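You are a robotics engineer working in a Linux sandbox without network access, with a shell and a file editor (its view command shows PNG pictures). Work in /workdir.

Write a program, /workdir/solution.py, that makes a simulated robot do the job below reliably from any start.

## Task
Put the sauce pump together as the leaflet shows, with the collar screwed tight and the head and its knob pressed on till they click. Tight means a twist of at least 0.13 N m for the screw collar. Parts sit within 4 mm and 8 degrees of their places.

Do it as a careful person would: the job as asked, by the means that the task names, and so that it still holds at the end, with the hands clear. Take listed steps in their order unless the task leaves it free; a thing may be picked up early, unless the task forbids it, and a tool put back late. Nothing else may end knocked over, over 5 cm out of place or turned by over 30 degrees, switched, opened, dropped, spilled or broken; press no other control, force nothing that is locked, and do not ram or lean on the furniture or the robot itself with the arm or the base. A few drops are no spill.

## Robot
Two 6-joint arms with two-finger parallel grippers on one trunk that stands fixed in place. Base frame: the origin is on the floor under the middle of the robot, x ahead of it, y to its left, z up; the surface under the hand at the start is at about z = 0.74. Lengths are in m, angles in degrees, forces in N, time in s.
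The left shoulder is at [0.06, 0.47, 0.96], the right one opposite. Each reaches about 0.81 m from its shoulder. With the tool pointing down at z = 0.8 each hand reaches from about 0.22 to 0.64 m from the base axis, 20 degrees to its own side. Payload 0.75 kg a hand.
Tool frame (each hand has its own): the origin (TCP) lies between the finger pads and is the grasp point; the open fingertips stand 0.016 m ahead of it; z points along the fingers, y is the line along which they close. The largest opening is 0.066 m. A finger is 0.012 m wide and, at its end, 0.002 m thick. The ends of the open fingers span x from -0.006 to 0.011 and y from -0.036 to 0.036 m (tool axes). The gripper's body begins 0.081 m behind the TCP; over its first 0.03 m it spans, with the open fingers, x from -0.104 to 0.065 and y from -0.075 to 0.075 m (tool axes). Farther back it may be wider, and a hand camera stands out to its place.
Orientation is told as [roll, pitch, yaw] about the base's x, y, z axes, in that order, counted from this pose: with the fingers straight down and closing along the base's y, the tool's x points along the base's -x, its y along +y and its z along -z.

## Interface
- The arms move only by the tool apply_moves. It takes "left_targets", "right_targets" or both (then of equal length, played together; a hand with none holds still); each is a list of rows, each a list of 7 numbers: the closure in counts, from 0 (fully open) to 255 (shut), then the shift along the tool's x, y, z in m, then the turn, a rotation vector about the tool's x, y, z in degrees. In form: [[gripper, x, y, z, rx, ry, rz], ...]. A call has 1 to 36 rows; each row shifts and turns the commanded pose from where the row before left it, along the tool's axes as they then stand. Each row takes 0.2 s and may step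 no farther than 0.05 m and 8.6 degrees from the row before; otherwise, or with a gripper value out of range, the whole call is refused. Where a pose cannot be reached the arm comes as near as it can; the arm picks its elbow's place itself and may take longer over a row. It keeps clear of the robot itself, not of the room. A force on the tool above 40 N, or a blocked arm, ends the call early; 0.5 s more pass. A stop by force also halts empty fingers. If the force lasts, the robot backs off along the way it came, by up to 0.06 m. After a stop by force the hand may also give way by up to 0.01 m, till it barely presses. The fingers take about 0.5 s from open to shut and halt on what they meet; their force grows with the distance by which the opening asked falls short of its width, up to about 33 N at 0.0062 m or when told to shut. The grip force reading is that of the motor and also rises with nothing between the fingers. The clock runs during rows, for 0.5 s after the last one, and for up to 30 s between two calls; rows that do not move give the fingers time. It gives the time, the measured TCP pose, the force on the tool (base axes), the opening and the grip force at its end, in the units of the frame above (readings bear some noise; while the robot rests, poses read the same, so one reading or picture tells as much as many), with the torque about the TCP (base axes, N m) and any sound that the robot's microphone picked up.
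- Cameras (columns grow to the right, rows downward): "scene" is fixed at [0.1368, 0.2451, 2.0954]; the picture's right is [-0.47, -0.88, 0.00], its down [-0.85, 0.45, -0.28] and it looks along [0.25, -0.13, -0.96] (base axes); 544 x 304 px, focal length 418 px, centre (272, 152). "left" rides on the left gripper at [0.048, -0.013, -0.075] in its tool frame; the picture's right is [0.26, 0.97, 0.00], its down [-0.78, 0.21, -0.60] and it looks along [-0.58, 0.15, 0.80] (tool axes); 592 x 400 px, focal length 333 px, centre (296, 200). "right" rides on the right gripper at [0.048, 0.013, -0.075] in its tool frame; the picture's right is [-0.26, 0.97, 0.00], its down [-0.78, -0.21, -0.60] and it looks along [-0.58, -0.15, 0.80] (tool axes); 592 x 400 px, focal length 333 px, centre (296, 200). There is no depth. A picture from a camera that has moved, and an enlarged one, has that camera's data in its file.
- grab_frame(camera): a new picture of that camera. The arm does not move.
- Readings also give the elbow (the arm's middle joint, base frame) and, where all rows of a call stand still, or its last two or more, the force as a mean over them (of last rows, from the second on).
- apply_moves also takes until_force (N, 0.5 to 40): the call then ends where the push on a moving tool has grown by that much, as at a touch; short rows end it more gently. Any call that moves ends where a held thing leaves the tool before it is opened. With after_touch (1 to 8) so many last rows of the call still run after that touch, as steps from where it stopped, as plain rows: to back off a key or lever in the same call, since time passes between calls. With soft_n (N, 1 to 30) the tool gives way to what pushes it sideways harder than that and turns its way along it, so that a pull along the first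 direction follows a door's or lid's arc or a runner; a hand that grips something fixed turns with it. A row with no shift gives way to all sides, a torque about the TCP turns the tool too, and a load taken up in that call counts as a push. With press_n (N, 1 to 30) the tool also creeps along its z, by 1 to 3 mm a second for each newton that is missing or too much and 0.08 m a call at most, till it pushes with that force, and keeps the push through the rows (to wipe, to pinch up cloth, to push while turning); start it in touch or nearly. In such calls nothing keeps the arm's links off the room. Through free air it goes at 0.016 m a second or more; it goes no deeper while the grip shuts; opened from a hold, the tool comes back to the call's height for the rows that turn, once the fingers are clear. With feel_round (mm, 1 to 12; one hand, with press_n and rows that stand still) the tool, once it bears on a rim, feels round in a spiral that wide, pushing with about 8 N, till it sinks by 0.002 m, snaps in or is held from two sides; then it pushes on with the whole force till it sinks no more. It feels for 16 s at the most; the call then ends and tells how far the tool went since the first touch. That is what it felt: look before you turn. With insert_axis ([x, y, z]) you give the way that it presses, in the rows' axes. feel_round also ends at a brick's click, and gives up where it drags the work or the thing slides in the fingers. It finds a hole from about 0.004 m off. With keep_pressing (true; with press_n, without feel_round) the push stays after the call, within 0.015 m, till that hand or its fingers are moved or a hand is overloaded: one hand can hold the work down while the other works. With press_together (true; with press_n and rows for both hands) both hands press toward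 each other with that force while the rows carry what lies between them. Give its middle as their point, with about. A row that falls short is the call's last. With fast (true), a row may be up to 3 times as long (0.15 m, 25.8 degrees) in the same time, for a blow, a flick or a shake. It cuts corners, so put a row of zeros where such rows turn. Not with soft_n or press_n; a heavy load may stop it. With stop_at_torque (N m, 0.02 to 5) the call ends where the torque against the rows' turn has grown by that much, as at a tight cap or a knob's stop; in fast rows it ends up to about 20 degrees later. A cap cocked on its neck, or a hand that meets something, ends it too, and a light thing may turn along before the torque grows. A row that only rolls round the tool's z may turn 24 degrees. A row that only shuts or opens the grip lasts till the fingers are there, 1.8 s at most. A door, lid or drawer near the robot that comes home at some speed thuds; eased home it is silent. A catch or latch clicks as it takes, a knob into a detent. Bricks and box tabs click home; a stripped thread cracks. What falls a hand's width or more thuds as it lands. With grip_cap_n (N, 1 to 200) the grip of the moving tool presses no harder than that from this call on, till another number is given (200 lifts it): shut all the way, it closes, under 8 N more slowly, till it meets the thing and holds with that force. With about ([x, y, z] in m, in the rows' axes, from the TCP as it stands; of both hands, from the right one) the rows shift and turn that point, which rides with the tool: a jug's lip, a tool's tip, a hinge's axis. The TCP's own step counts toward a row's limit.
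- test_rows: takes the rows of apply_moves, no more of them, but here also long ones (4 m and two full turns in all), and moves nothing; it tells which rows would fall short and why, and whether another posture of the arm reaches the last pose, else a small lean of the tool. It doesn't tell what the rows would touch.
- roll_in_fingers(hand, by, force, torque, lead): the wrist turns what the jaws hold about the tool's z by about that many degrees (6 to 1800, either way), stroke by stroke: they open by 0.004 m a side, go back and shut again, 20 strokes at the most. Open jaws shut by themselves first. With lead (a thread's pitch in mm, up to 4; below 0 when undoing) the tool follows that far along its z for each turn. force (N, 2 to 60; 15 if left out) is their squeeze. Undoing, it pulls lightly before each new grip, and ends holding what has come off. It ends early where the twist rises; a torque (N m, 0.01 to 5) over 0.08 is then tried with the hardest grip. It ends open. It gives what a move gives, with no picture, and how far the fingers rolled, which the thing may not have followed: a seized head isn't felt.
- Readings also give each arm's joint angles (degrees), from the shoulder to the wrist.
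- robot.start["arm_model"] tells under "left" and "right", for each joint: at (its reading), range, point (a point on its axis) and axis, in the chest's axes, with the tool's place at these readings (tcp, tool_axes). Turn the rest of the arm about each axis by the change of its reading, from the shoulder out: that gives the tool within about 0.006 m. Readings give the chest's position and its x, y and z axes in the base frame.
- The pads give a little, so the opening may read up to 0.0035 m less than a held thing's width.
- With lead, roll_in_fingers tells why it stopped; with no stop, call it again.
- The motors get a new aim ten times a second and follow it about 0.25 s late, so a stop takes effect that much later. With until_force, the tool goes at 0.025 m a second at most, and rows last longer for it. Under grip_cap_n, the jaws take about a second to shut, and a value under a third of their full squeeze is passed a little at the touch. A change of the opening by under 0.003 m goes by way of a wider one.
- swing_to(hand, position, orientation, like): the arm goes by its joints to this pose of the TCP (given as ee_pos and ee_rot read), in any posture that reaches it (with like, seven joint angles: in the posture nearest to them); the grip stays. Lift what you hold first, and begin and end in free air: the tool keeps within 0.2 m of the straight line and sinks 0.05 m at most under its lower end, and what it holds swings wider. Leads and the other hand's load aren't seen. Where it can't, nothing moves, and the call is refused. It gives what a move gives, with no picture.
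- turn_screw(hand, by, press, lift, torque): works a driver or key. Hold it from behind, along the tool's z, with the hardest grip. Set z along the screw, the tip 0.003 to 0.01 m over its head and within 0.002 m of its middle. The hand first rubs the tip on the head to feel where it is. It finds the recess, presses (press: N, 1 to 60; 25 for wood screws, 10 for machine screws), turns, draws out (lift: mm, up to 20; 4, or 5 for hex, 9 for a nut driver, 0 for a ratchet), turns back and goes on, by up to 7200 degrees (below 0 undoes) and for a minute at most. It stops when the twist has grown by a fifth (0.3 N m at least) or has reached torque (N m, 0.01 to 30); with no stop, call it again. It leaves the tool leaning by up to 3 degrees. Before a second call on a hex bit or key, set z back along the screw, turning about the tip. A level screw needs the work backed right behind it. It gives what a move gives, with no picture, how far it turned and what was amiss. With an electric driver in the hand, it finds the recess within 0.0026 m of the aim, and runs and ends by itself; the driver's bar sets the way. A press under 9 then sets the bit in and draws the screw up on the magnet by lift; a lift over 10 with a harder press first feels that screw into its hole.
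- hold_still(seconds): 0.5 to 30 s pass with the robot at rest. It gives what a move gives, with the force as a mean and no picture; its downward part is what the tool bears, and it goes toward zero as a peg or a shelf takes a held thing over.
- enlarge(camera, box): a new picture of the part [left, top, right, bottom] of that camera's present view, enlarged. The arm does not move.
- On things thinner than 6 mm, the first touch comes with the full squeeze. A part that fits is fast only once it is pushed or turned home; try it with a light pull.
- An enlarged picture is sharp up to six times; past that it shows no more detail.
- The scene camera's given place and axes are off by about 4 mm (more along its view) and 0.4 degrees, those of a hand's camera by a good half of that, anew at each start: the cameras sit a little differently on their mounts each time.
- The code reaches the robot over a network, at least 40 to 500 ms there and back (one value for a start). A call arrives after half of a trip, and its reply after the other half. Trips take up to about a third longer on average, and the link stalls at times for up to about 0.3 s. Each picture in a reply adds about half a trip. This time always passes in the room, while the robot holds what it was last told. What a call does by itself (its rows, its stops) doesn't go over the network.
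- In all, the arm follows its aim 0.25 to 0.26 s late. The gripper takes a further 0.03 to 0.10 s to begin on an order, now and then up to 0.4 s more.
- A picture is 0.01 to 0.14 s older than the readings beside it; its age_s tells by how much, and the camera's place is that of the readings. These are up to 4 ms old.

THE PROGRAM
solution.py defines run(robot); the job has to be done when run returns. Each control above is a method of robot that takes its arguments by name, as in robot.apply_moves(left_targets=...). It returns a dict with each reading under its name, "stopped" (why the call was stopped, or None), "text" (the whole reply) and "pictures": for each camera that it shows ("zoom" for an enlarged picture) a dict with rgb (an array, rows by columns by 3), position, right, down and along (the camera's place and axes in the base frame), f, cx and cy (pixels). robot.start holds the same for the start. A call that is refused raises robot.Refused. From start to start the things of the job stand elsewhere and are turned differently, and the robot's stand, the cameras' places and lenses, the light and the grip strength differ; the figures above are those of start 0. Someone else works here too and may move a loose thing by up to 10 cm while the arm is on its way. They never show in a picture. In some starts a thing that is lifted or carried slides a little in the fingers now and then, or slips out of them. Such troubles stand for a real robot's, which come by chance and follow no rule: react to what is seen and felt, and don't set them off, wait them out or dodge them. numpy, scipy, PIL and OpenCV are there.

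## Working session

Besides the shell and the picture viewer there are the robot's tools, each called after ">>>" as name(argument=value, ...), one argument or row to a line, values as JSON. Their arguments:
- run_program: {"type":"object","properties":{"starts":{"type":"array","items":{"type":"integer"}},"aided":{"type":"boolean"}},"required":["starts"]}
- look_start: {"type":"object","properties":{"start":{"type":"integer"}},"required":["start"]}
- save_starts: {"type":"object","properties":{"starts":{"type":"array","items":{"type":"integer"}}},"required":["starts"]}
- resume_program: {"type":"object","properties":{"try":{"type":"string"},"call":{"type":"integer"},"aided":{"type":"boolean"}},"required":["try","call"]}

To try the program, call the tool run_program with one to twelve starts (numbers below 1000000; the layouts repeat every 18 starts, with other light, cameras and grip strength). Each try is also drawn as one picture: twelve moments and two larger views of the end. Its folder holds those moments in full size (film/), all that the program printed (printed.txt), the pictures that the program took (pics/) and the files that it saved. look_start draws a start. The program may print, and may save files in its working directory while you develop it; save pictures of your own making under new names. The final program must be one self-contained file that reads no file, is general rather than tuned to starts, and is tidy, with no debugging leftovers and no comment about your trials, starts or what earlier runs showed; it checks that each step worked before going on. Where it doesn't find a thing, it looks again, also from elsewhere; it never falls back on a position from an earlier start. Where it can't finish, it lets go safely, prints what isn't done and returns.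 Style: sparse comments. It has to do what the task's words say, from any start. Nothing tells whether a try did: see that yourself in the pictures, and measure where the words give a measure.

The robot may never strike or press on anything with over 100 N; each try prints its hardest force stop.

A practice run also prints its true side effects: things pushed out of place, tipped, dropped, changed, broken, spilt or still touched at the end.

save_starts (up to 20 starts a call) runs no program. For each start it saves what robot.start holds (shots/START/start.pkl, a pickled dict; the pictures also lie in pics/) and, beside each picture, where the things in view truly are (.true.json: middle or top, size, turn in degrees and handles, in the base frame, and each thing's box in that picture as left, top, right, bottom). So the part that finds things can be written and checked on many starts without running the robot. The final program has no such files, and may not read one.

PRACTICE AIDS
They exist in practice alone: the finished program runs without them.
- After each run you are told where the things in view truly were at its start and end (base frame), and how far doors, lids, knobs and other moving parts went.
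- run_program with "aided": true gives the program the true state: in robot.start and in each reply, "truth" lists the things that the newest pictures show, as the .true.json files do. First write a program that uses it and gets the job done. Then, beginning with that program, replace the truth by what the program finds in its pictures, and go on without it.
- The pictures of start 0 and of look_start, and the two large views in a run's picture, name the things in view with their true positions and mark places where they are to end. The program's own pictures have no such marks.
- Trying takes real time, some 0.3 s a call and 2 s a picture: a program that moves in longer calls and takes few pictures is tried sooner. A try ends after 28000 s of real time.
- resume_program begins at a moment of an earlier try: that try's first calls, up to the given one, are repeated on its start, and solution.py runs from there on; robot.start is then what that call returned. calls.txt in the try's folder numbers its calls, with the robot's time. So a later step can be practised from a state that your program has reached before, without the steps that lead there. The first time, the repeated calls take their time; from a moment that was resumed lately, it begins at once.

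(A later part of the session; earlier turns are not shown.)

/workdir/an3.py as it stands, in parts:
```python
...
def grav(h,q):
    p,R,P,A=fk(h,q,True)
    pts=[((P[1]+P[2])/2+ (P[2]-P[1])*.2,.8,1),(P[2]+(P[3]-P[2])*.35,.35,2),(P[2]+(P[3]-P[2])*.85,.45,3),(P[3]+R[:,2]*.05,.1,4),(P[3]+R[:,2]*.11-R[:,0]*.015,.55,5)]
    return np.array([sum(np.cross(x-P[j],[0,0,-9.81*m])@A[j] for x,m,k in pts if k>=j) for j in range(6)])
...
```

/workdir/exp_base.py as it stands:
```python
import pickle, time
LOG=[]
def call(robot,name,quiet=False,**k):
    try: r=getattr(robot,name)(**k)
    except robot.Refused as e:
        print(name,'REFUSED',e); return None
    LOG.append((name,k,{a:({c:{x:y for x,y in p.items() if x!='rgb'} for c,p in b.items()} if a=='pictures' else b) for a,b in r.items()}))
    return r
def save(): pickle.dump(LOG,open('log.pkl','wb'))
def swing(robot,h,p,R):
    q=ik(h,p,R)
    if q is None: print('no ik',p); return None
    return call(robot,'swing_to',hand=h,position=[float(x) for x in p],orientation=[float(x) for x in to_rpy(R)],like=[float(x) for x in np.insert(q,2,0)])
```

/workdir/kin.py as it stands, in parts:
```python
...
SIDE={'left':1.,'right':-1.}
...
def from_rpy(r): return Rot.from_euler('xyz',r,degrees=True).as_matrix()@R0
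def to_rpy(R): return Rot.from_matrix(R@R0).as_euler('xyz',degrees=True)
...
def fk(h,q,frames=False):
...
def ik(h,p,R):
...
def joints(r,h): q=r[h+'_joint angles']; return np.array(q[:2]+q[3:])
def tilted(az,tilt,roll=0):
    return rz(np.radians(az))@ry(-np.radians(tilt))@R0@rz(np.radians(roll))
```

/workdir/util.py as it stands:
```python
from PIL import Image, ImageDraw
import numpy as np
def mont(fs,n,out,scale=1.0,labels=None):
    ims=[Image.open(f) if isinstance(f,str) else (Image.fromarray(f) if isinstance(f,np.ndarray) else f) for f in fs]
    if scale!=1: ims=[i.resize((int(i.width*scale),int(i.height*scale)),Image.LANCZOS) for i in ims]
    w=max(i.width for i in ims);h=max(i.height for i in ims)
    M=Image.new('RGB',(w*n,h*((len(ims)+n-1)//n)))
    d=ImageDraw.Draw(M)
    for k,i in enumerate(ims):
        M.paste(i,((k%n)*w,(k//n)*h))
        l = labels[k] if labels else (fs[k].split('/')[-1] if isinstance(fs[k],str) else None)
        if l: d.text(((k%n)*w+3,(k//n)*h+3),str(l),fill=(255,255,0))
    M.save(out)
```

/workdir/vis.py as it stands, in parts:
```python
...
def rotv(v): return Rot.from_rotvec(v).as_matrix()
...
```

```bash
cd /workdir; cat > an4.py <<'EOF'
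exec(open('an3.py').read().split('for h in SIDE')[0])
for h in SIDE:
    W=[d for d in V if d['h']==h and d['q'][1]<.42]
    for d in W:
        r=d['read']; d['tp']=np.array(r[h+'_ee_pos']); d['tR']=from_rpy(r[h+'_ee_rot']); d['q']=joints(r,h); d['g']=grav(h,d['q'])
    print('cam in tool',np.mean([d['tR'].T@(d['p0']-d['tp']) for d in W],0)*1000,np.std([d['tR'].T@(d['p0']-d['tp']) for d in W],0)*1000)
    print(np.round(np.mean([d['tR'].T@d['R0'] for d in W],0),4).tolist())
    def res(x,mode):
        o=[]
        for d in W:
            dq=x[:6]+mode[0]*x[6:12]*d['g']
            p0,Ra=fk(h,d['q']); p1,Rb=fk(h,d['q']+dq)
            D=Rb@Ra.T
            p=(p1 if mode[3]==0 else p0+(p1-p0)*x[21])+D@(d['p0']-p0)+mode[2]*Rb@x[12:15]*.001+mode[1]*x[18:21]*.001; R=Rb@rotv(np.radians(x[15:18]))@Rb.T@D@d['R0']
            o.append(np.r_[(d['p']-p)*1000,Rot.from_matrix(d['R']@R.T).as_rotvec(degrees=True)*5])
        return np.r_[np.ravel(o),x[:12]*.05,x[12:15]*.1,x[15:18]*3,x[18:]*.05]
    for mode in ((0,1,0,0),(0,1,1,0),(1,1,1,0),(0,0,1,1),(1,1,1,1)):
        r=least_squares(res,np.zeros(24),args=(mode,),loss='soft_l1')
        e=r.fun[:len(W)*6].reshape(-1,6)/[1,1,1,5,5,5]
        print(h,mode,'off',r.x[:6],'sag',r.x[6:12],'cam',r.x[12:18],'base',r.x[18:22],'\n   rms',e.std(0),'med',np.median(abs(e),0))
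    print(np.array([d['tR'].T@(d['p']-d['R']@d['R0'].T@(d['p0']-d['tp'])-d['tp']) for d in W]).T*1000)
EOF
python3 an4.py; python3 -c "
from util import *
import pickle,cv2
S=[pickle.load(open(f'shots/{i}/start.pkl','rb')) for i in range(18)]
o=[]
for h in ('left','right'):
    M=np.mean([(s['pictures'][h]['rgb'].max(2)<38) for s in S],0); o.append(np.uint8(M*255))
    
mont(o,2,'pics/m1.png')
"
```

```text
cam in tool [ 47.61 -13.69 -74.05] [0.33 0.2  0.18]
[[0.2548, -0.7756, -0.5775], [0.967, 0.2042, 0.1524], [-0.0003, -0.5973, 0.8021]]
left (0, 1, 0, 0) off [ 0.28 -0.25  0.47 -0.45 -1.41 -1.61] sag [ 0.  0.  0.  0. -0.  0.] cam [ 0.   -0.    0.   -0.24  0.07 -0.08] base [-6.96  7.76  4.58  0.  ] 
   rms [2.13 2.08 1.98 0.12 0.14 0.11] med [1.55 1.35 1.4  0.11 0.06 0.08]
left (0, 1, 1, 0) off [ 0.09 -0.16  0.44 -0.47 -1.38 -1.7 ] sag [-0. -0.  0. -0. -0. -0.] cam [ 5.77  0.69 -5.9  -0.19  0.   -0.  ] base [-4.44  0.47  1.46  0.  ] 
   rms [1.09 1.1  1.16 0.11 0.12 0.12] med [0.78 0.62 1.07 0.07 0.05 0.07]
left (1, 1, 1, 0) off [ 0.14 -0.53  1.36 -0.54 -1.39 -1.62] sag [ 0.    0.05 -0.28 -0.62  0.33 13.05] cam [ 6.1   0.7  -6.39 -0.13  0.13 -0.  ] base [-3.94  0.34  0.38  0.  ] 
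   rms [1.01 1.05 1.11 0.12 0.11 0.08] med [0.64 0.46 0.52 0.05 0.06 0.05]
left (0, 0, 1, 1) off [ 0.28 -0.38  0.75 -0.46 -1.47 -1.54] sag [ 0.  0. -0. -0.  0.  0.] cam [ 7.01 -1.12 -7.77 -0.26  0.   -0.  ] base [0.   0.   0.   0.71] 
   rms [1.14 1.13 1.48 0.12 0.15 0.11] med [0.5  0.61 1.16 0.07 0.05 0.08]
left (1, 1, 1, 1) off [ 0.14 -0.54  1.25 -0.54 -1.39 -1.62] sag [-0.    0.05 -0.24 -0.61  0.32 12.93] cam [ 6.11  0.68 -5.77 -0.14  0.13 -0.  ] base [-4.14  0.56  0.9   1.12] 
   rms [1.02 1.09 1.08 0.12 0.11 0.08] med [0.63 0.45 0.5  0.05 0.06 0.05]
[[  6.69   7.07   7.49  12.24   5.36   6.96   6.85   6.16   7.87   5.18   6.08   7.45   7.14  10.09   5.14   8.34   9.88   5.12   6.3    7.43]
 [ -0.44  -1.75   0.54  -4.03   0.06  -0.1   -2.12  -1.68   0.4   -1.65  -0.43   0.17  -2.12   0.43  -1.96  -0.75  -1.51   0.39  -2.1   -2.09]
 [ -7.82  -8.29  -5.26  -8.35  -5.53  -6.21  -7.55  -7.78  -7.25  -5.97  -9.93  -7.59  -6.49  -9.92  -7.94  -4.6   -5.48  -6.6   -7.38 -10.78]]
cam in tool [ 48.65  13.69 -74.15] [0.3  0.26 0.26]
[[-0.2567, -0.7752, -0.5772], [0.9665, -0.2055, -0.154], [0.0008, -0.5973, 0.802]]
right (0, 1, 0, 0) off [ 1.5   0.    0.45 -5.52  0.47 -0.31] sag [-0.  0. -0.  0.  0.  0.] cam [ 0.   -0.    0.   -0.07  0.51 -0.15] base [3.34 6.99 3.33 0.  ] 
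   rms [0.59 0.75 1.18 0.09 0.08 0.07] med [0.37 0.29 0.84 0.07 0.04 0.06]
right (0, 1, 1, 0) off [ 1.65 -0.07  0.48 -5.48  0.51 -0.33] sag [ 0.  0. -0. -0.  0. -0.] cam [-2.69  1.19 -1.08 -0.01  0.54 -0.01] base [4.01 3.9  1.52 0.  ] 
   rms [0.58 0.58 0.81 0.09 0.09 0.07] med [0.47 0.34 0.57 0.07 0.04 0.05]
right (1, 1, 1, 0) off [ 1.67 -0.07 -0.24 -5.39  0.45 -0.3 ] sag [0.   0.   0.28 1.04 0.24 0.78] cam [-2.73  1.22 -0.52  0.09  0.3  -0.01] base [4.75 4.17 3.27 0.  ] 
   rms [0.6  0.6  0.75 0.06 0.09 0.06] med [0.38 0.31 0.54 0.03 0.04 0.04]
right (0, 0, 1, 1) off [ 1.66  0.26 -0.03 -5.47  0.62 -0.31] sag [ 0. -0. -0. -0.  0.  0.] cam [-6.2   0.41 -1.15 -0.01  0.6  -0.01] base [0. 0. 0. 1.] 
   rms [1.02 0.98 1.01 0.09 0.09 0.06] med [0.46 0.63 0.53 0.07 0.04 0.03]
right (1, 1, 1, 1) off [ 1.62 -0.19  0.47 -5.39  0.45 -0.35] sag [-0.    0.01  0.1   1.13  0.34  0.15] cam [-2.7   1.41 -0.67  0.08  0.27 -0.01] base [4.99 4.19 2.7  0.93] 
   rms [0.68 0.53 0.67 0.05 0.09 0.06] med [0.42 0.23 0.56 0.03 0.04 0.04]
[[ 1.76  6.5  -0.7  -1.24  7.12 -4.45 -4.84 -5.03 -1.3   5.12 -4.17 -4.94 -7.    0.98 -2.29 -6.01]
 [-1.04 11.86 -4.22 -5.91 10.83 -5.96 -8.13 -7.6  -0.06  7.36 -3.59 -0.63 -1.88 -4.17 -5.66 -3.49]
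 [ 2.71  3.31 -1.41  0.69  8.02 -0.31  0.75  0.17  2.81  4.66 -0.57 -0.31 -2.    2.34  0.92 -1.29]]
```

View /workdir/pics/m1.png

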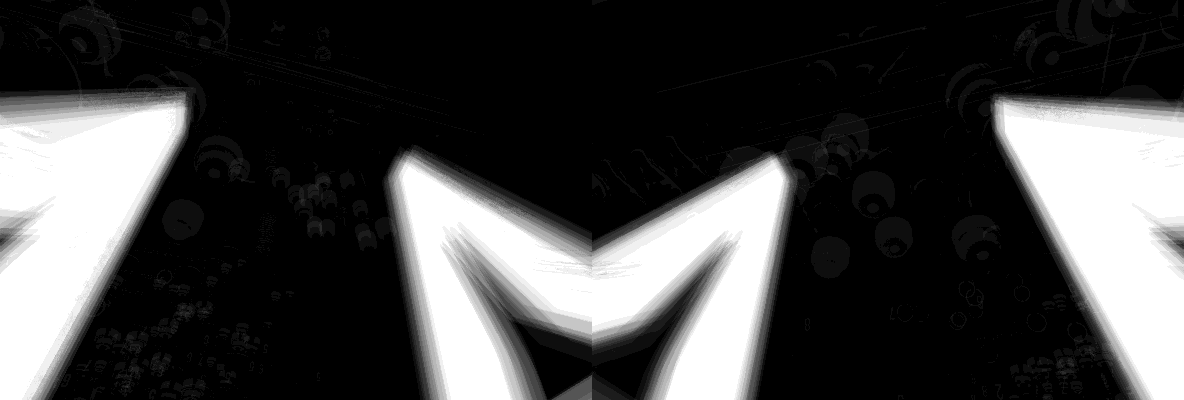

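```bash
cd /workdir; cat > an5.py <<'EOF'
exec(open('an3.py').read().split('for h in SIDE')[0])
rows=[]
for d in V:
    h=d['h']; r=d['read']; p=np.array(r[h+'_ee_pos']); R=from_rpy(r[h+'_ee_rot']); q=ik(h,p,R)
    qc=ik(h,d['cmd']['position'],from_rpy(d['cmd']['orientation']))
    _,_,P,A=fk(h,q,True)
    F=np.array(r[h+'_mean force']); M=np.array(r[h+'_moment'])
    tau=np.array([A[j]@(np.cross(p-P[j],F)+M) for j in range(6)])
    rows.append((q-qc,grav(h,q),tau))
E,G,T=map(np.array,zip(*rows))
for j in range(6):
    X=np.c_[E[:,j],G[:,j]]; c=np.linalg.lstsq(X,T[:,j],rcond=None)[0]
    print(j,'k Nm/deg %.3f'%c[0],'g coef %.2f'%c[1],'res %.3f'%np.std(T[:,j]-X@c),'tau range',np.percentile(T[:,j],[0,10,25,50,75,90,100]))
for j in (1,2):
    o=np.argsort(G[:,j]); print(np.c_[G[o,j],E[o,j],T[o,j]].T)
EOF
python3 an5.py
```

```text
0 k Nm/deg -0.098 g coef 0.00 res 0.220 tau range [-0.59 -0.32 -0.16 -0.07  0.08  0.15  0.51]
1 k Nm/deg -0.116 g coef 0.07 res 0.237 tau range [-0.71 -0.08  0.04  0.2   0.38  0.69  0.88]
2 k Nm/deg 3.397 g coef -0.35 res 0.556 tau range [-1.64 -1.5  -1.27 -0.67  1.5   1.9   2.05]
3 k Nm/deg -0.102 g coef -0.38 res 0.076 tau range [-0.19 -0.11 -0.07  0.02  0.08  0.21  0.35]
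4 k Nm/deg -0.782 g coef 1.54 res 0.835 tau range [-1.11 -1.03 -0.86 -0.15  0.95  1.2   1.33]
5 k Nm/deg 0.008 g coef -0.33 res 0.022 tau range [-0.05 -0.03 -0.01  0.01  0.02  0.03  0.03]
[[ 1.    1.72  1.79  2.5   2.74  2.74  2.96  2.99  3.36  3.48  3.61  3.79  3.82  3.99  4.1   4.27  4.3   4.43  4.58  4.69  4.79  4.86  4.91  4.92  5.02  5.03
   5.09  5.3   5.57  6.83  6.84  6.92  7.13  7.14  7.19  7.47  7.52  7.55  7.66  7.84]
 [ 0.72  1.12  1.12  1.27  1.5  -0.    1.42  1.43  1.67  1.49  1.59  1.5  -0.08  1.75 -0.04  1.9   1.55  1.68  0.09  0.15  2.04  0.36  0.04  2.    0.17  0.1
   0.02  1.93  0.05  2.3   0.22  0.31  0.4   2.57  0.03  0.33  0.22  0.3   0.15  0.14]
 [-0.05 -0.06 -0.    0.19  0.28  0.19  0.12  0.21  0.21  0.27  0.04 -0.04  0.31  0.07  0.28 -0.1  -0.1  -0.13  0.38  0.04  0.19  0.39  0.07 -0.08 -0.71  0.33
   0.25  0.17  0.17  0.07  0.71  0.69  0.7   0.38  0.74  0.22  0.61  0.69  0.61  0.88]]
[[ 2.7   2.94  3.03  3.1   3.13  3.19  3.2   3.24  3.26  3.29  3.31  3.33  3.35  3.36  3.38  3.42  3.42  3.43  3.43  3.44  3.44  3.45  3.46  3.48  3.49  3.49
   3.5   3.5   3.51  3.52  3.53  3.53  3.54  3.54  3.55  3.56  3.57  3.58  3.63  3.69]
 [ 0.02  0.05  0.27 -0.12  0.06 -0.17 -0.01 -0.08  0.11  0.91  0.73  0.06 -0.16  0.73  0.69 -0.01  0.08  0.97  0.48  0.75  0.19  0.    0.83  0.05  1.18  0.73
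  -0.07  1.14 -0.06  0.76  0.76  0.57  0.71  0.82  0.12  0.08  0.63  0.18  0.43  0.79]
 [-1.14 -1.06 -1.41 -1.08 -0.54 -1.2  -1.16 -1.11 -1.36  1.38  1.43 -1.26 -1.03  1.06  1.51 -1.6  -1.64  1.91  0.87  1.42 -1.44 -1.49  1.9  -0.81  1.85  1.42
  -1.2   2.05 -1.31  1.49  1.88  1.76  1.9   1.9  -1.57 -1.57  1.26 -1.36  1.52  1.39]]
```

```bash
cd /workdir; cat > e2.py <<'EOF'
def rows_for(h,a,b,g):
    p0,Ra=fk(h,a); p1,Rb=fk(h,b)
    return [g]+[float(x) for x in Ra.T@(p1-p0)]+[float(x) for x in Rot.from_matrix(Ra.T@Rb).as_rotvec(degrees=True)]
def run(robot):
    np.set_printoptions(precision=2,suppress=True,linewidth=160)
    h='left'
    swing(robot,'right',[0.3,-0.35,1.0],tilted(20,20))
    q0=ik(h,[0.505,0.01,1.0],tilted(-46,45)); print(q0)
    p,R=fk(h,q0); swing(robot,h,p,R); aim=q0.copy()
    def rd(r): return ik(h,r[h+'_ee_pos'],from_rpy(r[h+'_ee_rot']))
    for t in (.5,.5,2,5):
        r=call(robot,'hold_still',seconds=t); print(r['time'],rd(r)-q0,joints(r,h)-q0)
    sc=np.array([.15,.3,.2,.3,.3,.3])
    for d in [1]*6+[0]*3+[-1]*14+[0]*3+[1]*10+[0,0,-10,0,0,10,0,0,-4,0,0]:
        new=aim+d*sc
        r=call(robot,'apply_moves',left_targets=[rows_for(h,aim,new,0)]); aim=new
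        print(r['time'],aim-q0,rd(r)-aim,r[h+'_wrist_force'])
    swing(robot,h,[0.55,0.05,1.0],tilted(0,55))
    for g in (0,60,120,180,230,255):
        r=call(robot,'apply_moves',left_targets=[[g,0,0,0,0,0,0]]*3); print(g,r['left_finger_gap'],r['left_gripper_force'])
        call(robot,'grab_frame',camera=h)
    save()
EOF
cat kin.py exp_base.py e2.py > solution.py
```

```text
(no output)
```

>>> run_program(
  starts=[0],
  aided=true,
)

```text
start 0: the program crashed; ended at 50 s after 45 calls; force stops 0; side effects: none; picture: runs/006_start0/film.png
truly, at the start (base frame, m): pump barrel middle [0.628, -0.06, 0.806], turned 132.0 degrees; valve ball middle [0.549, 0.345, 0.758], turned -34.0 degrees; pump spring middle [0.343, 0.125, 0.77], turned -33.0 degrees; pump plunger middle [0.535, 0.25, 0.8], turned -90.0 degrees; screw collar middle [0.525, 0.169, 0.771], turned -20.0 degrees; pump head middle [0.507, -0.213, 0.768], turned -5.0 degrees; push knob middle [0.353, 0.001, 0.75], turned 101.0 degrees; sauce crock middle [0.505, 0.01, 0.804], turned -90.0 degrees; green prep board middle [0.535, 0.01, 0.749], turned -90.0 degrees; brown drumette middle [0.47, -0.438, 0.758], turned -176.0 degrees
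truly, at the end (base frame, m): pump barrel middle [0.628, -0.06, 0.806], turned 132.0 degrees; valve ball middle [0.549, 0.345, 0.758], turned -34.0 degrees; pump spring middle [0.343, 0.125, 0.77], turned -33.0 degrees; pump plunger middle [0.535, 0.25, 0.8], turned -90.0 degrees; screw collar middle [0.525, 0.169, 0.771], turned -20.0 degrees; pump head middle [0.507, -0.213, 0.768], turned -5.0 degrees; push knob middle [0.353, 0.001, 0.75], turned 101.0 degrees; sauce crock middle [0.505, 0.01, 0.804], turned -90.0 degrees; green prep board middle [0.535, 0.01, 0.749], turned -90.0 degrees; brown drumette middle [0.47, -0.438, 0.758], turned -176.0 degrees; yellow drumette middle [0.47, -0.499, 0.759], turned -2.0 degrees; oblong dish middle [0.47, -0.5, 0.746], turned 180.0 degrees; leaflet middle [0.818, -0.001, 0.873], turned -91.0 degrees; red drumette middle [0.47, -0.562, 0.758], turned 176.0 degrees
-0.6 -0.6] [-0.03  2.74  0.5   0.71  0.56 -0.54] [2.3, -2.2, -1.0]
31.3 [-0.45 -0.9  -0.6  -0.9  -0.9  -0.9 ] [ 0.09  2.89  0.37  0.48  0.61 -0.4 ] [1.5, -0.8, -2.4]
32.2 [-0.6 -1.2 -0.8 -1.2 -1.2 -1.2] [ 0.1   2.67  0.5  -0.04  0.46 -0.21] [2.1, -3.0, -0.8]
33.1 [-0.75 -1.5  -1.   -1.5  -1.5  -1.5 ] [ 0.12  2.9   0.55  0.29  0.67 -0.22] [0.5, -0.9, -2.6]
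34.0 [-0.9 -1.8 -1.2 -1.8 -1.8 -1.8] [ 0.08  2.84  0.47  0.35  0.37 -0.07] [2.9, -3.3, -1.0]
34.9 [-1.05 -2.1  -1.4  -2.1  -2.1  -2.1 ] [ 0.07  2.64  0.73  0.47  0.17 -0.09] [2.5, -2.9, -1.2]
35.8 [-1.2 -2.4 -1.6 -2.4 -2.4 -2.4] [0.15 2.63 0.84 0.1  0.08 0.1 ] [1.5, -0.9, -0.6]
36.6 [-1.2 -2.4 -1.6 -2.4 -2.4 -2.4] [0.1  2.64 0.72 0.17 0.19 0.01] [1.4, -1.8, -0.9]
37.5 [-1.2 -2.4 -1.6 -2.4 -2.4 -2.4] [0.1  2.55 0.83 0.19 0.07 0.01] [1.7, -2.5, -1.0]
38.4 [-1.2 -2.4 -1.6 -2.4 -2.4 -2.4] [ 0.09  2.53  0.84  0.2  -0.02  0.01] [1.0, -2.0, -1.6]
39.3 [-1.05 -2.1  -1.4  -2.1  -2.1  -2.1 ] [-0.04  2.23  0.49 -0.03 -0.04 -0.22] [2.2, -2.4, -0.6]
40.2 [-0.9 -1.8 -1.2 -1.8 -1.8 -1.8] [-0.19  1.88  0.32  0.1   0.02 -0.5 ] [-0.1, -0.3, -2.0]
41.1 [-0.75 -1.5  -1.   -1.5  -1.5  -1.5 ] [-0.13  1.61  0.11 -0.07 -0.16 -0.44] [2.0, -3.5, 1.6]
42.0 [-0.6 -1.2 -0.8 -1.2 -1.2 -1.2] [-0.07  1.31  0.13 -0.2  -0.23 -0.08] [1.3, -1.4, 1.0]
42.9 [-0.45 -0.9  -0.6  -0.9  -0.9  -0.9 ] [-0.18  0.94  0.27  0.21 -0.35 -0.34] [1.2, -1.4, 1.5]
43.8 [-0.3 -0.6 -0.4 -0.6 -0.6 -0.6] [-0.13  0.73 -0.09 -0.03 -0.06 -0.36] [-0.9, 0.0, 1.5]
44.7 [-0.15 -0.3  -0.2  -0.3  -0.3  -0.3 ] [-0.18  0.57 -0.12  0.2   0.34 -0.56] [-1.6, 1.9, 0.3]
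45.6 [ 0.  0.  0. -0.  0.  0.] [-0.04  0.32  0.2  -0.59  0.08  0.52] [1.0, -0.9, 1.6]
46.5 [0.15 0.3  0.2  0.3  0.3  0.3 ] [-0.16  0.62 -0.05 -0.36  0.23  0.1 ] [-2.1, 2.0, 0.0]
47.4 [0.3 0.6 0.4 0.6 0.6 0.6] [-0.    0.47 -0.15 -0.68  0.18  0.27] [0.1, -0.2, 1.7]
48.3 [0.3 0.6 0.4 0.6 0.6 0.6] [-0.04  0.51 -0.1  -0.14  0.27  0.03] [-0.1, -1.1, 1.5]
49.2 [0.3 0.6 0.4 0.6 0.6 0.6] [-0.05  0.52 -0.01 -0.13  0.18  0.02] [0.2, -0.7, 2.2]
apply_moves REFUSED row 1 steps farther than a row can; nothing moved
Traceback (most recent call last):
  File "solution.py", line 64, in run
    print(r['time'],aim-q0,rd(r)-aim,r[h+'_wrist_force'])
          ~^^^^^^^^
TypeError: 'NoneType' object is not subscriptable
```

```bash
cd /workdir; d=$(ls -d runs/* | tail -1); cat $d/printed.txt | cut -c1-300; python3 -c "
from util import *
import glob
fs=sorted(glob.glob('$d/pics/*.png'))
mont([np.uint8(255*(np.array(Image.open(f).convert('RGB'))/255)**.55) for f in fs[3:]],3,'pics/m1.png')
"
```

```text
[45.94 30.12 69.07  0.08 35.8  -0.11]
5.2 [-0.09  0.37  0.66 -0.2   0.68  0.39] [-0.14  0.58  0.43 -0.08  0.7   0.21]
6.3 [-0.07  0.42  0.64 -0.22  0.55  0.41] [-0.14  0.58  0.43 -0.08  0.7   0.21]
9.0 [-0.05  0.45  0.56 -0.24  0.48  0.44] [-0.04  0.58  0.33 -0.08  0.7   0.21]
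14.7 [-0.05  0.6   0.28 -0.12  0.62  0.28] [-0.04  0.68  0.23 -0.08  0.6   0.21]
15.7 [0.15 0.3  0.2  0.3  0.3  0.3 ] [-0.13  0.44  0.1  -0.4   0.26  0.16] [-0.7, 1.1, 0.8]
16.6 [0.3 0.6 0.4 0.6 0.6 0.6] [-0.09  0.44 -0.02 -0.54 -0.03  0.16] [-0.2, -1.1, 0.7]
17.5 [0.45 0.9  0.6  0.9  0.9  0.9 ] [-0.12  0.46 -0.12 -0.23 -0.06 -0.23] [0.5, -0.4, 1.0]
18.5 [0.6 1.2 0.8 1.2 1.2 1.2] [-0.13  0.4   0.12 -0.04 -0.16 -0.42] [1.2, -0.5, 1.7]
19.4 [0.75 1.5  1.   1.5  1.5  1.5 ] [-0.11  0.33  0.17 -0.25 -0.28  0.1 ] [0.7, 0.5, 1.6]
20.3 [0.9 1.8 1.2 1.8 1.8 1.8] [-0.1   0.31  0.34 -0.27 -0.56  0.04] [1.1, -1.1, 1.2]
21.2 [0.9 1.8 1.2 1.8 1.8 1.8] [-0.09  0.3   0.44 -0.28 -0.54  0.06] [0.2, -0.5, 1.5]
22.1 [0.9 1.8 1.2 1.8 1.8 1.8] [-0.09  0.34  0.41 -0.27 -0.45  0.06] [1.1, -0.5, 1.1]
23.0 [0.9 1.8 1.2 1.8 1.8 1.8] [-0.07  0.33  0.52 -0.28 -0.56  0.08] [0.9, -0.4, 1.0]
23.9 [0.75 1.5  1.   1.5  1.5  1.5 ] [ 0.1   0.67  0.52 -0.34  0.22  0.47] [-4.9, 4.9, -0.6]
24.8 [0.6 1.2 0.8 1.2 1.2 1.2] [ 0.1   1.02  0.57 -0.07  0.43  0.44] [-2.0, 1.4, -0.1]
25.8 [0.45 0.9  0.6  0.9  0.9  0.9 ] [ 0.05  1.29  0.69  0.27  0.29 -0.31] [-1.0, 0.9, -0.3]
26.7 [0.3 0.6 0.4 0.6 0.6 0.6] [ 0.08  1.6   0.85  0.23  0.03 -0.  ] [0.1, -1.5, -0.6]
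27.6 [0.15 0.3  0.2  0.3  0.3  0.3 ] [0.14 1.93 0.79 0.06 0.07 0.3 ] [1.0, -1.0, -0.4]
28.6 [ 0.  0.  0. -0.  0. -0.] [0.19 2.12 0.94 0.01 0.24 0.43] [-0.9, 0.4, -1.8]
29.5 [-0.15 -0.3  -0.2  -0.3  -0.3  -0.3 ] [ 0.09  2.46  0.82  0.26  0.41 -0.3 ] [-0.4, 0.2, -2.5]
30.4 [-0.3 -0.6 -0.4 -0.6 -0.6 -0.6] [-0.03  2.74  0.5   0.71  0.56 -0.54] [2.3, -2.2, -1.0]
31.3 [-0.45 -0.9  -0.6  -0.9  -0.9  -0.9 ] [ 0.09  2.89  0.37  0.48  0.61 -0.4 ] [1.5, -0.8, -2.4]
32.2 [-0.6 -1.2 -0.8 -1.2 -1.2 -1.2] [ 0.1   2.67  0.5  -0.04  0.46 -0.21] [2.1, -3.0, -0.8]
33.1 [-0.75 -1.5  -1.   -1.5  -1.5  -1.5 ] [ 0.12  2.9   0.55  0.29  0.67 -0.22] [0.5, -0.9, -2.6]
34.0 [-0.9 -1.8 -1.2 -1.8 -1.8 -1.8] [ 0.08  2.84  0.47  0.35  0.37 -0.07] [2.9, -3.3, -1.0]
34.9 [-1.05 -2.1  -1.4  -2.1  -2.1  -2.1 ] [ 0.07  2.64  0.73  0.47  0.17 -0.09] [2.5, -2.9, -1.2]
35.8 [-1.2 -2.4 -1.6 -2.4 -2.4 -2.4] [0.15 2.63 0.84 0.1  0.08 0.1 ] [1.5, -0.9, -0.6]
36.6 [-1.2 -2.4 -1.6 -2.4 -2.4 -2.4] [0.1  2.64 0.72 0.17 0.19 0.01] [1.4, -1.8, -0.9]
37.5 [-1.2 -2.4 -1.6 -2.4 -2.4 -2.4] [0.1  2.55 0.83 0.19 0.07 0.01] [1.7, -2.5, -1.0]
38.4 [-1.2 -2.4 -1.6 -2.4 -2.4 -2.4] [ 0.09  2.53  0.84  0.2  -0.02  0.01] [1.0, -2.0, -1.6]
39.3 [-1.05 -2.1  -1.4  -2.1  -2.1  -2.1 ] [-0.04  2.23  0.49 -0.03 -0.04 -0.22] [2.2, -2.4, -0.6]
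40.2 [-0.9 -1.8 -1.2 -1.8 -1.8 -1.8] [-0.19  1.88  0.32  0.1   0.02 -0.5 ] [-0.1, -0.3, -2.0]
41.1 [-0.75 -1.5  -1.   -1.5  -1.5  -1.5 ] [-0.13  1.61  0.11 -0.07 -0.16 -0.44] [2.0, -3.5, 1.6]
42.0 [-0.6 -1.2 -0.8 -1.2 -1.2 -1.2] [-0.07  1.31  0.13 -0.2  -0.23 -0.08] [1.3, -1.4, 1.0]
42.9 [-0.45 -0.9  -0.6  -0.9  -0.9  -0.9 ] [-0.18  0.94  0.27  0.21 -0.35 -0.34] [1.2, -1.4, 1.5]
43.8 [-0.3 -0.6 -0.4 -0.6 -0.6 -0.6] [-0.13  0.73 -0.09 -0.03 -0.06 -0.36] [-0.9, 0.0, 1.5]
44.7 [-0.15 -0.3  -0.2  -0.3  -0.3  -0.3 ] [-0.18  0.57 -0.12  0.2   0.34 -0.56] [-1.6, 1.9, 0.3]
45.6 [ 0.  0.  0. -0.  0.  0.] [-0.04  0.32  0.2  -0.59  0.08  0.52] [1.0, -0.9, 1.6]
46.5 [0.15 0.3  0.2  0.3  0.3  0.3 ] [-0.16  0.62 -0.05 -0.36  0.23  0.1 ] [-2.1, 2.0, 0.0]
47.4 [0.3 0.6 0.4 0.6 0.6 0.6] [-0.    0.47 -0.15 -0.68  0.18  0.27] [0.1, -0.2, 1.7]
48.3 [0.3 0.6 0.4 0.6 0.6 0.6] [-0.04  0.51 -0.1  -0.14  0.27  0.03] [-0.1, -1.1, 1.5]
49.2 [0.3 0.6 0.4 0.6 0.6 0.6] [-0.05  0.52 -0.01 -0.13  0.18  0.02] [0.2, -0.7, 2.2]
apply_moves REFUSED row 1 steps farther than a row can; nothing moved
Traceback (most recent call last):
  File "solution.py", line 64, in run
    print(r['time'],aim-q0,rd(r)-aim,r[h+'_wrist_force'])
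          ~^^^^^^^^
TypeError: 'NoneType' object is not subscriptableTraceback (most recent call last):
  File "<string>", line 5, in <module>
    mont([np.uint8(255*(np.array(Image.open(f).convert('RGB'))/255)**.55) for f in fs[3:]],3,'pics/m1.png')
    ~~~~^^^^^^^^^^^^^^^^^^^^^^^^^^^^^^^^^^^^^^^^^^^^^^^^^^^^^^^^^^^^^^^^^^^^^^^^^^^^^^^^^^^^^^^^^^^^^^^^^^^
  File "/workdir/util.py", line 6, in mont
    w=max(i.width for i in ims);h=max(i.height for i in ims)
ValueError: max() iterable argument is empty
```

View /workdir/pics/m1.png

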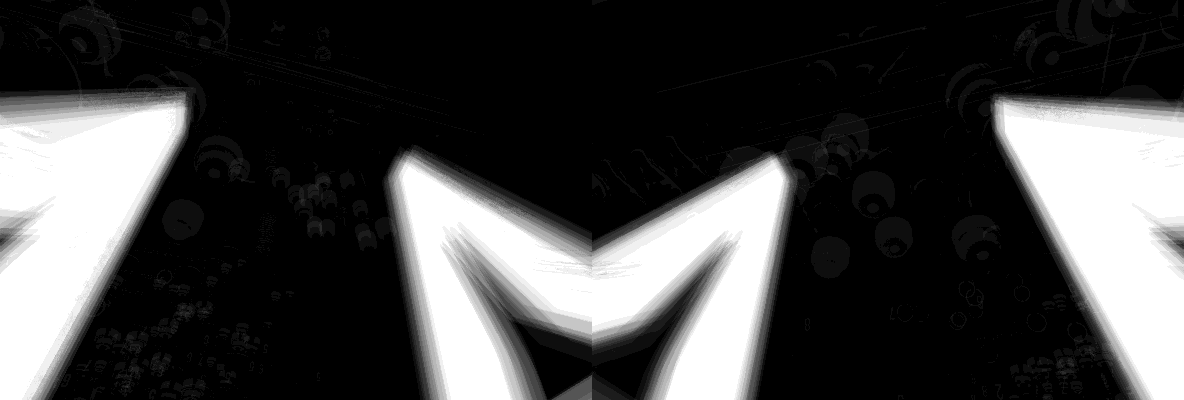

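```bash
cd /workdir; cat > arm0.py <<'EOF'
from scipy.spatial.transform import Slerp
def rotv(v): return Rot.from_rotvec(v).as_matrix()
def wrap(a): return (a+180)%360-180
def ikn(h,p,R,near):
    q=ik(h,p,R)
    if q is None: return None
    b=q*[1,1,1,1,-1,1]+[0,0,0,180,0,180]; b[3:]=wrap(b[3:])
    return q if abs(q-near).sum()<=abs(b-near).sum() else b
def grav(h,q):
    p,R,P,A=fk(h,q,True)
    pts=[(P[1]+(P[2]-P[1])*.7,.8,1),(P[2]+(P[3]-P[2])*.35,.35,2),(P[2]+(P[3]-P[2])*.85,.45,3),(P[3]+R[:,2]*.05,.1,4),(P[3]+R[:,2]*.11-R[:,0]*.015,.55,5)]
    return np.array([sum(np.cross(x-P[j],[0,0,-9.81*m])@A[j] for x,m,k in pts if k>=j) for j in range(6)])
KP=np.radians([43,265,227,10,37,10.4])
class Arm:
    def __init__(s,robot,h,cal):
        s.robot,s.h,s.cal=robot,h,np.array(cal,float); s.grip=0; s.q=joints(robot.start,h); s.read(robot.start); s.aim=None; s.bias=np.zeros((2,6))
    def read(s,r):
        s.r=r; h=s.h; q=ikn(h,r[h+'_ee_pos'],from_rpy(r[h+'_ee_rot']),joints(r,h)); s.q=joints(r,h) if q is None else q
        s.gap=r[h+'_finger_gap']; s.p,s.R=s.true(s.q)
    def true(s,q):
        p,R=fk(s.h,q+s.cal[:6]); return p+R@s.cal[6:9]*.001+s.cal[9:12]*.001,R
    def solve(s,p,R,near=None):
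        q=ikn(s.h,p-R@s.cal[6:9]*.001-s.cal[9:12]*.001,R,(s.q if near is None else near)+s.cal[:6])
        return None if q is None else q-s.cal[:6]
    def band(s,q):
        g=grav(s.h,q)
        return np.array([-.12,.05*g[1],-.05,-.25,-.3,-.25])+s.bias[0],np.array([.11,.4+.31*g[1],.75,.25,.4,.25])+s.bias[1]
    def drive(s,q,d,force=None):
        lo,hi=s.band(q); a=q-(lo+hi)/2+d*(hi-lo)/2
        if force is not None:
            p,R,P,A=fk(s.h,q,True); a=a+np.array([A[j]@np.cross(p-P[j],force) for j in range(6)])/KP
        return a
    def swing(s,p,R):
        q=s.solve(np.array(p),R,np.zeros(6)); a=s.drive(q,np.sign(q-s.q)); pp,RR=fk(s.h,a)
        r=call(s.robot,'swing_to',hand=s.h,position=pp.tolist(),orientation=to_rpy(RR).tolist(),like=np.insert(a,2,0).tolist())
        s.aim=a; s.read(r); return r
    def play(s,aims,grips=None,**k):
        rows=[]
        for i,b in enumerate(aims):
            if grips is not None: s.grip=grips[i]
            p0,Ra=fk(s.h,s.aim); p1,Rb=fk(s.h,b); w=Rot.from_matrix(Ra.T@Rb).as_rotvec()
            n=int(max(np.linalg.norm(p1-p0)/.045,np.degrees(np.linalg.norm(w))/8))+1
            for m in range(n): rows.append([int(s.grip)]+((Ra@rotv(w*m/n)).T@(p1-p0)/n).tolist()+np.degrees(w/n).tolist())
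            s.aim=b
        for i in range(0,len(rows),36):
            r=call(s.robot,'apply_moves',**{s.h+'_targets':rows[i:i+36]},**k); s.read(r)
            if r['stopped']: print('STOPPED',r['stopped']); break
            if 'sound' in r['text']: print('   ',[l for l in r['text'].split('\n') if 'sound' in l])
        return r
    def line(s,p,R=None,step=.012,turn=4,force=None,**k):
        R=s.R if R is None else R; p=np.array(p,float); w=Rot.from_matrix(R@s.R.T).as_rotvec()
        n=int(max(np.linalg.norm(p-s.p)/step,np.degrees(np.linalg.norm(w))/turn))+1
        q=s.q; aims=[]; d=np.zeros(6)
        for i in range(1,n+1):
            b=s.solve(s.p+(p-s.p)*i/n,rotv(w*i/n)@s.R,q); d=np.clip(d+(b-q)/WIDTH,-1,1)
            aims.append(s.drive(b,d,force)); q=b
        r=s.play(aims,**k)
        e=np.clip(s.q-q,-.4,.4)*.6*(abs(d)>.9) if force is None else np.zeros(6)
        s.bias[0]+=e*(d>0); s.bias[1]+=e*(d<0); s.bias=np.clip(s.bias,-.6,.6)
        return r
    def settle(s,p,R,tol=.0005,ztol=.0015,n=8,show=False):
        for i in range(n):
            e=s.p-p; a=np.degrees(np.linalg.norm(Rot.from_matrix(R@s.R.T).as_rotvec()))
            if show: print('     ',np.round(e*1000,1),round(a,2))
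            if np.hypot(*e[:2])<tol and abs(e[2])<ztol and a<.6: break
            s.line(p,R)
        return i
    def fingers(s,g,n=3,**k):
        return s.play([s.aim]*n,[g]*n,**k)
WIDTH=np.array([.04,.08,.06,.15,.12,.15])
CAL0={'left':[0.09,-0.16,0.44,-0.47,-1.38,-1.7,5.77,.69,-5.9,-4.44,.47,1.46],'right':[1.65,-.07,.48,-5.48,.51,-.33,-2.69,1.19,-1.08,4.01,3.9,1.52]}
def truth(r,name):
    for t in r['truth']:
        if name in t['name']: return t['centre'],t['yaw'],t['tilt']
EOF
cat > e3.py <<'EOF'
def run(robot):
    np.set_printoptions(precision=2,suppress=True,linewidth=160)
    L=Arm(robot,'left',CAL0['left']); Rr=Arm(robot,'right',CAL0['right'])
    Rr.swing([0.3,-0.35,1.0],tilted(20,20))
    L.swing([0.55,0.05,1.0],tilted(0,55))
    for g in (0,60,120,180,230,255):
        r=L.fingers(g); print(g,r['left_finger_gap'],r['left_gripper_force'])
        call(robot,'grab_frame',camera='left')
    R=tilted(-46,45); p=np.array([.505,.01,.95]); L.swing(p,R)
    rng=np.random.default_rng(0)
    for i in range(5):
        print('target'); L.settle(p+rng.normal(0,.003,3),R,show=True)
    L.fingers(0)
    Rr.swing([0.36,-0.14,0.93],tilted(46,40))
    L.line([.505,.01,.9],R); L.settle(np.array([.505,.01,.858]),R,show=True)
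    call(robot,'grab_frame',camera='left'); call(robot,'grab_frame',camera='right')
    r=L.fingers(255,5); print(L.gap,L.p)
    for F in (0,3,6,10,15):
        r=L.play([L.drive(L.q,np.zeros(6),np.array([-F*.7,F*.7,0]))]*2)
        r2=call(robot,'grab_frame',camera='right')
        print(F,L.p*1000,r['left_wrist_force'],truth(r2,'crock'))
    L.play([L.drive(L.q,np.zeros(6))]); L.fingers(0)
    save()
EOF
cat kin.py exp_base.py arm0.py e3.py > solution.py
```

```text
(no output)
```

>>> run_program(
  starts=[0],
  aided=true,
)

```text
start 0: the program ran to its end; ended at 61 s after 62 calls; force stops 0; side effects: none; picture: runs/007_start0/film.png
truly, at the start (base frame, m): pump barrel middle [0.628, -0.06, 0.806], turned 132.0 degrees; valve ball middle [0.549, 0.345, 0.758], turned -34.0 degrees; pump spring middle [0.343, 0.125, 0.77], turned -33.0 degrees; pump plunger middle [0.535, 0.25, 0.8], turned -90.0 degrees; screw collar middle [0.525, 0.169, 0.771], turned -20.0 degrees; pump head middle [0.507, -0.213, 0.768], turned -5.0 degrees; push knob middle [0.353, 0.001, 0.75], turned 101.0 degrees; sauce crock middle [0.505, 0.01, 0.804], turned -90.0 degrees; green prep board middle [0.535, 0.01, 0.749], turned -90.0 degrees; brown drumette middle [0.47, -0.438, 0.758], turned -176.0 degrees
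truly, at the end (base frame, m): pump barrel middle [0.628, -0.06, 0.806], turned 132.0 degrees; pump spring middle [0.343, 0.125, 0.77], turned -33.0 degrees; pump plunger middle [0.535, 0.25, 0.8], turned -90.0 degrees; screw collar middle [0.525, 0.169, 0.771], turned -20.0 degrees; pump head middle [0.507, -0.213, 0.768], turned -5.0 degrees; push knob middle [0.353, 0.001, 0.75], turned 101.0 degrees; sauce crock middle [0.504, 0.01, 0.804], turned -90.0 degrees; green prep board middle [0.535, 0.01, 0.749], turned -90.0 degrees; leaflet middle [0.818, -0.001, 0.873], turned -91.0 degrees; brown drumette middle [0.47, -0.438, 0.758], turned -176.0 degrees; yellow drumette middle [0.47, -0.499, 0.759], turned -2.0 degrees; oblong dish middle [0.47, -0.5, 0.746], turned 180.0 degrees
0 0.0661 0.1
60 0.0502 0.0
120 0.035 0.0
180 0.0191 0.1
230 0.0061 0.0
255 0.0 25.8
target
      [-0.8  0.1 -0.8] 0.2
      [-0.8  0.7 -0.9] 0.16
      [-1.   0.7 -1.4] 0.49
      [ 0.8 -0.1  1.8] 0.16
      [ 0.2  0.5 -1.1] 0.16
      [-0.2  0.7 -1.8] 0.09
      [0.1 0.  1.9] 0.17
      [ 0.  -0.1  2.1] 0.26
target
      [0.3 1.5 0.4] 0.16
      [-1.1  0.3 -0.4] 0.09
      [-0.5 -0.1 -1.5] 0.23
      [ 0.6 -0.6  3.2] 0.35
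      [-0.1  0.2 -0.5] 0.17
target
      [-3.7 -4.2  2.7] 0.17
      [-0.6 -0.2 -0.1] 0.34
      [0.1 0.2 0.4] 0.22
target
      [ 7.8  4.9 -1.9] 0.22
      [ 0.6 -0.2 -0.6] 0.35
      [ 0.2 -0.1  1.4] 0.28
target
      [ 3.3 -1.3  5.3] 0.28
      [ 0.8 -0.   0.1] 0.22
      [-0.5  0.4 -0.1] 0.26
      [-1.4  0.  -1.5] 0.36
      [ 1.9 -0.1  0.8] 0.42
      [ 0.7  0.3 -1.2] 0.37
      [-0.4  0.3 -0.1] 0.19
      [-0.   0.9 40.1] 0.41
      [-1.   0.2 -0.6] 0.11
      [-0.5  0.3 -2.1] 0.25
      [-0.3 -0.6  0.9] 0.15
      [ 1.1 -0.4  3.4] 0.59
      [-0.   1.3 -1. ] 0.35
      [-0.8 -0.5 -0.3] 0.11
      [ 0.1 -0.3  0.6] 0.15
0.044 [0.51 0.01 0.86]
0 [505.63  10.04 858.82] [-0.2, 1.4, 0.1] ([0.505, 0.01, 0.804], -90.0, 0)
3 [505.64  10.14 858.83] [4.2, -4.5, -0.2] ([0.505, 0.01, 0.804], -90.0, 0)
6 [505.39  10.19 858.92] [9.5, -8.3, 1.1] ([0.505, 0.01, 0.804], -90.0, 0)
10 [504.05  11.41 859.97] [9.2, -9.1, 2.7] ([0.504, 0.011, 0.805], -90.0, 1)
15 [501.12  14.26 862.29] [11.4, -10.1, 4.7] ([0.502, 0.013, 0.807], -90.0, 3)
```

```bash
cd /workdir; d=$(ls -d runs/* | tail -1); python3 -c "
from util import *
import glob
fs=sorted(glob.glob('$d/pics/*.png'))
mont([np.uint8(255*(np.array(Image.open(f).convert('RGB'))/255)**.55) for f in fs[3:11]+fs[-1:]],3,'pics/m1.png')
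"
```

```text
(no output)
```

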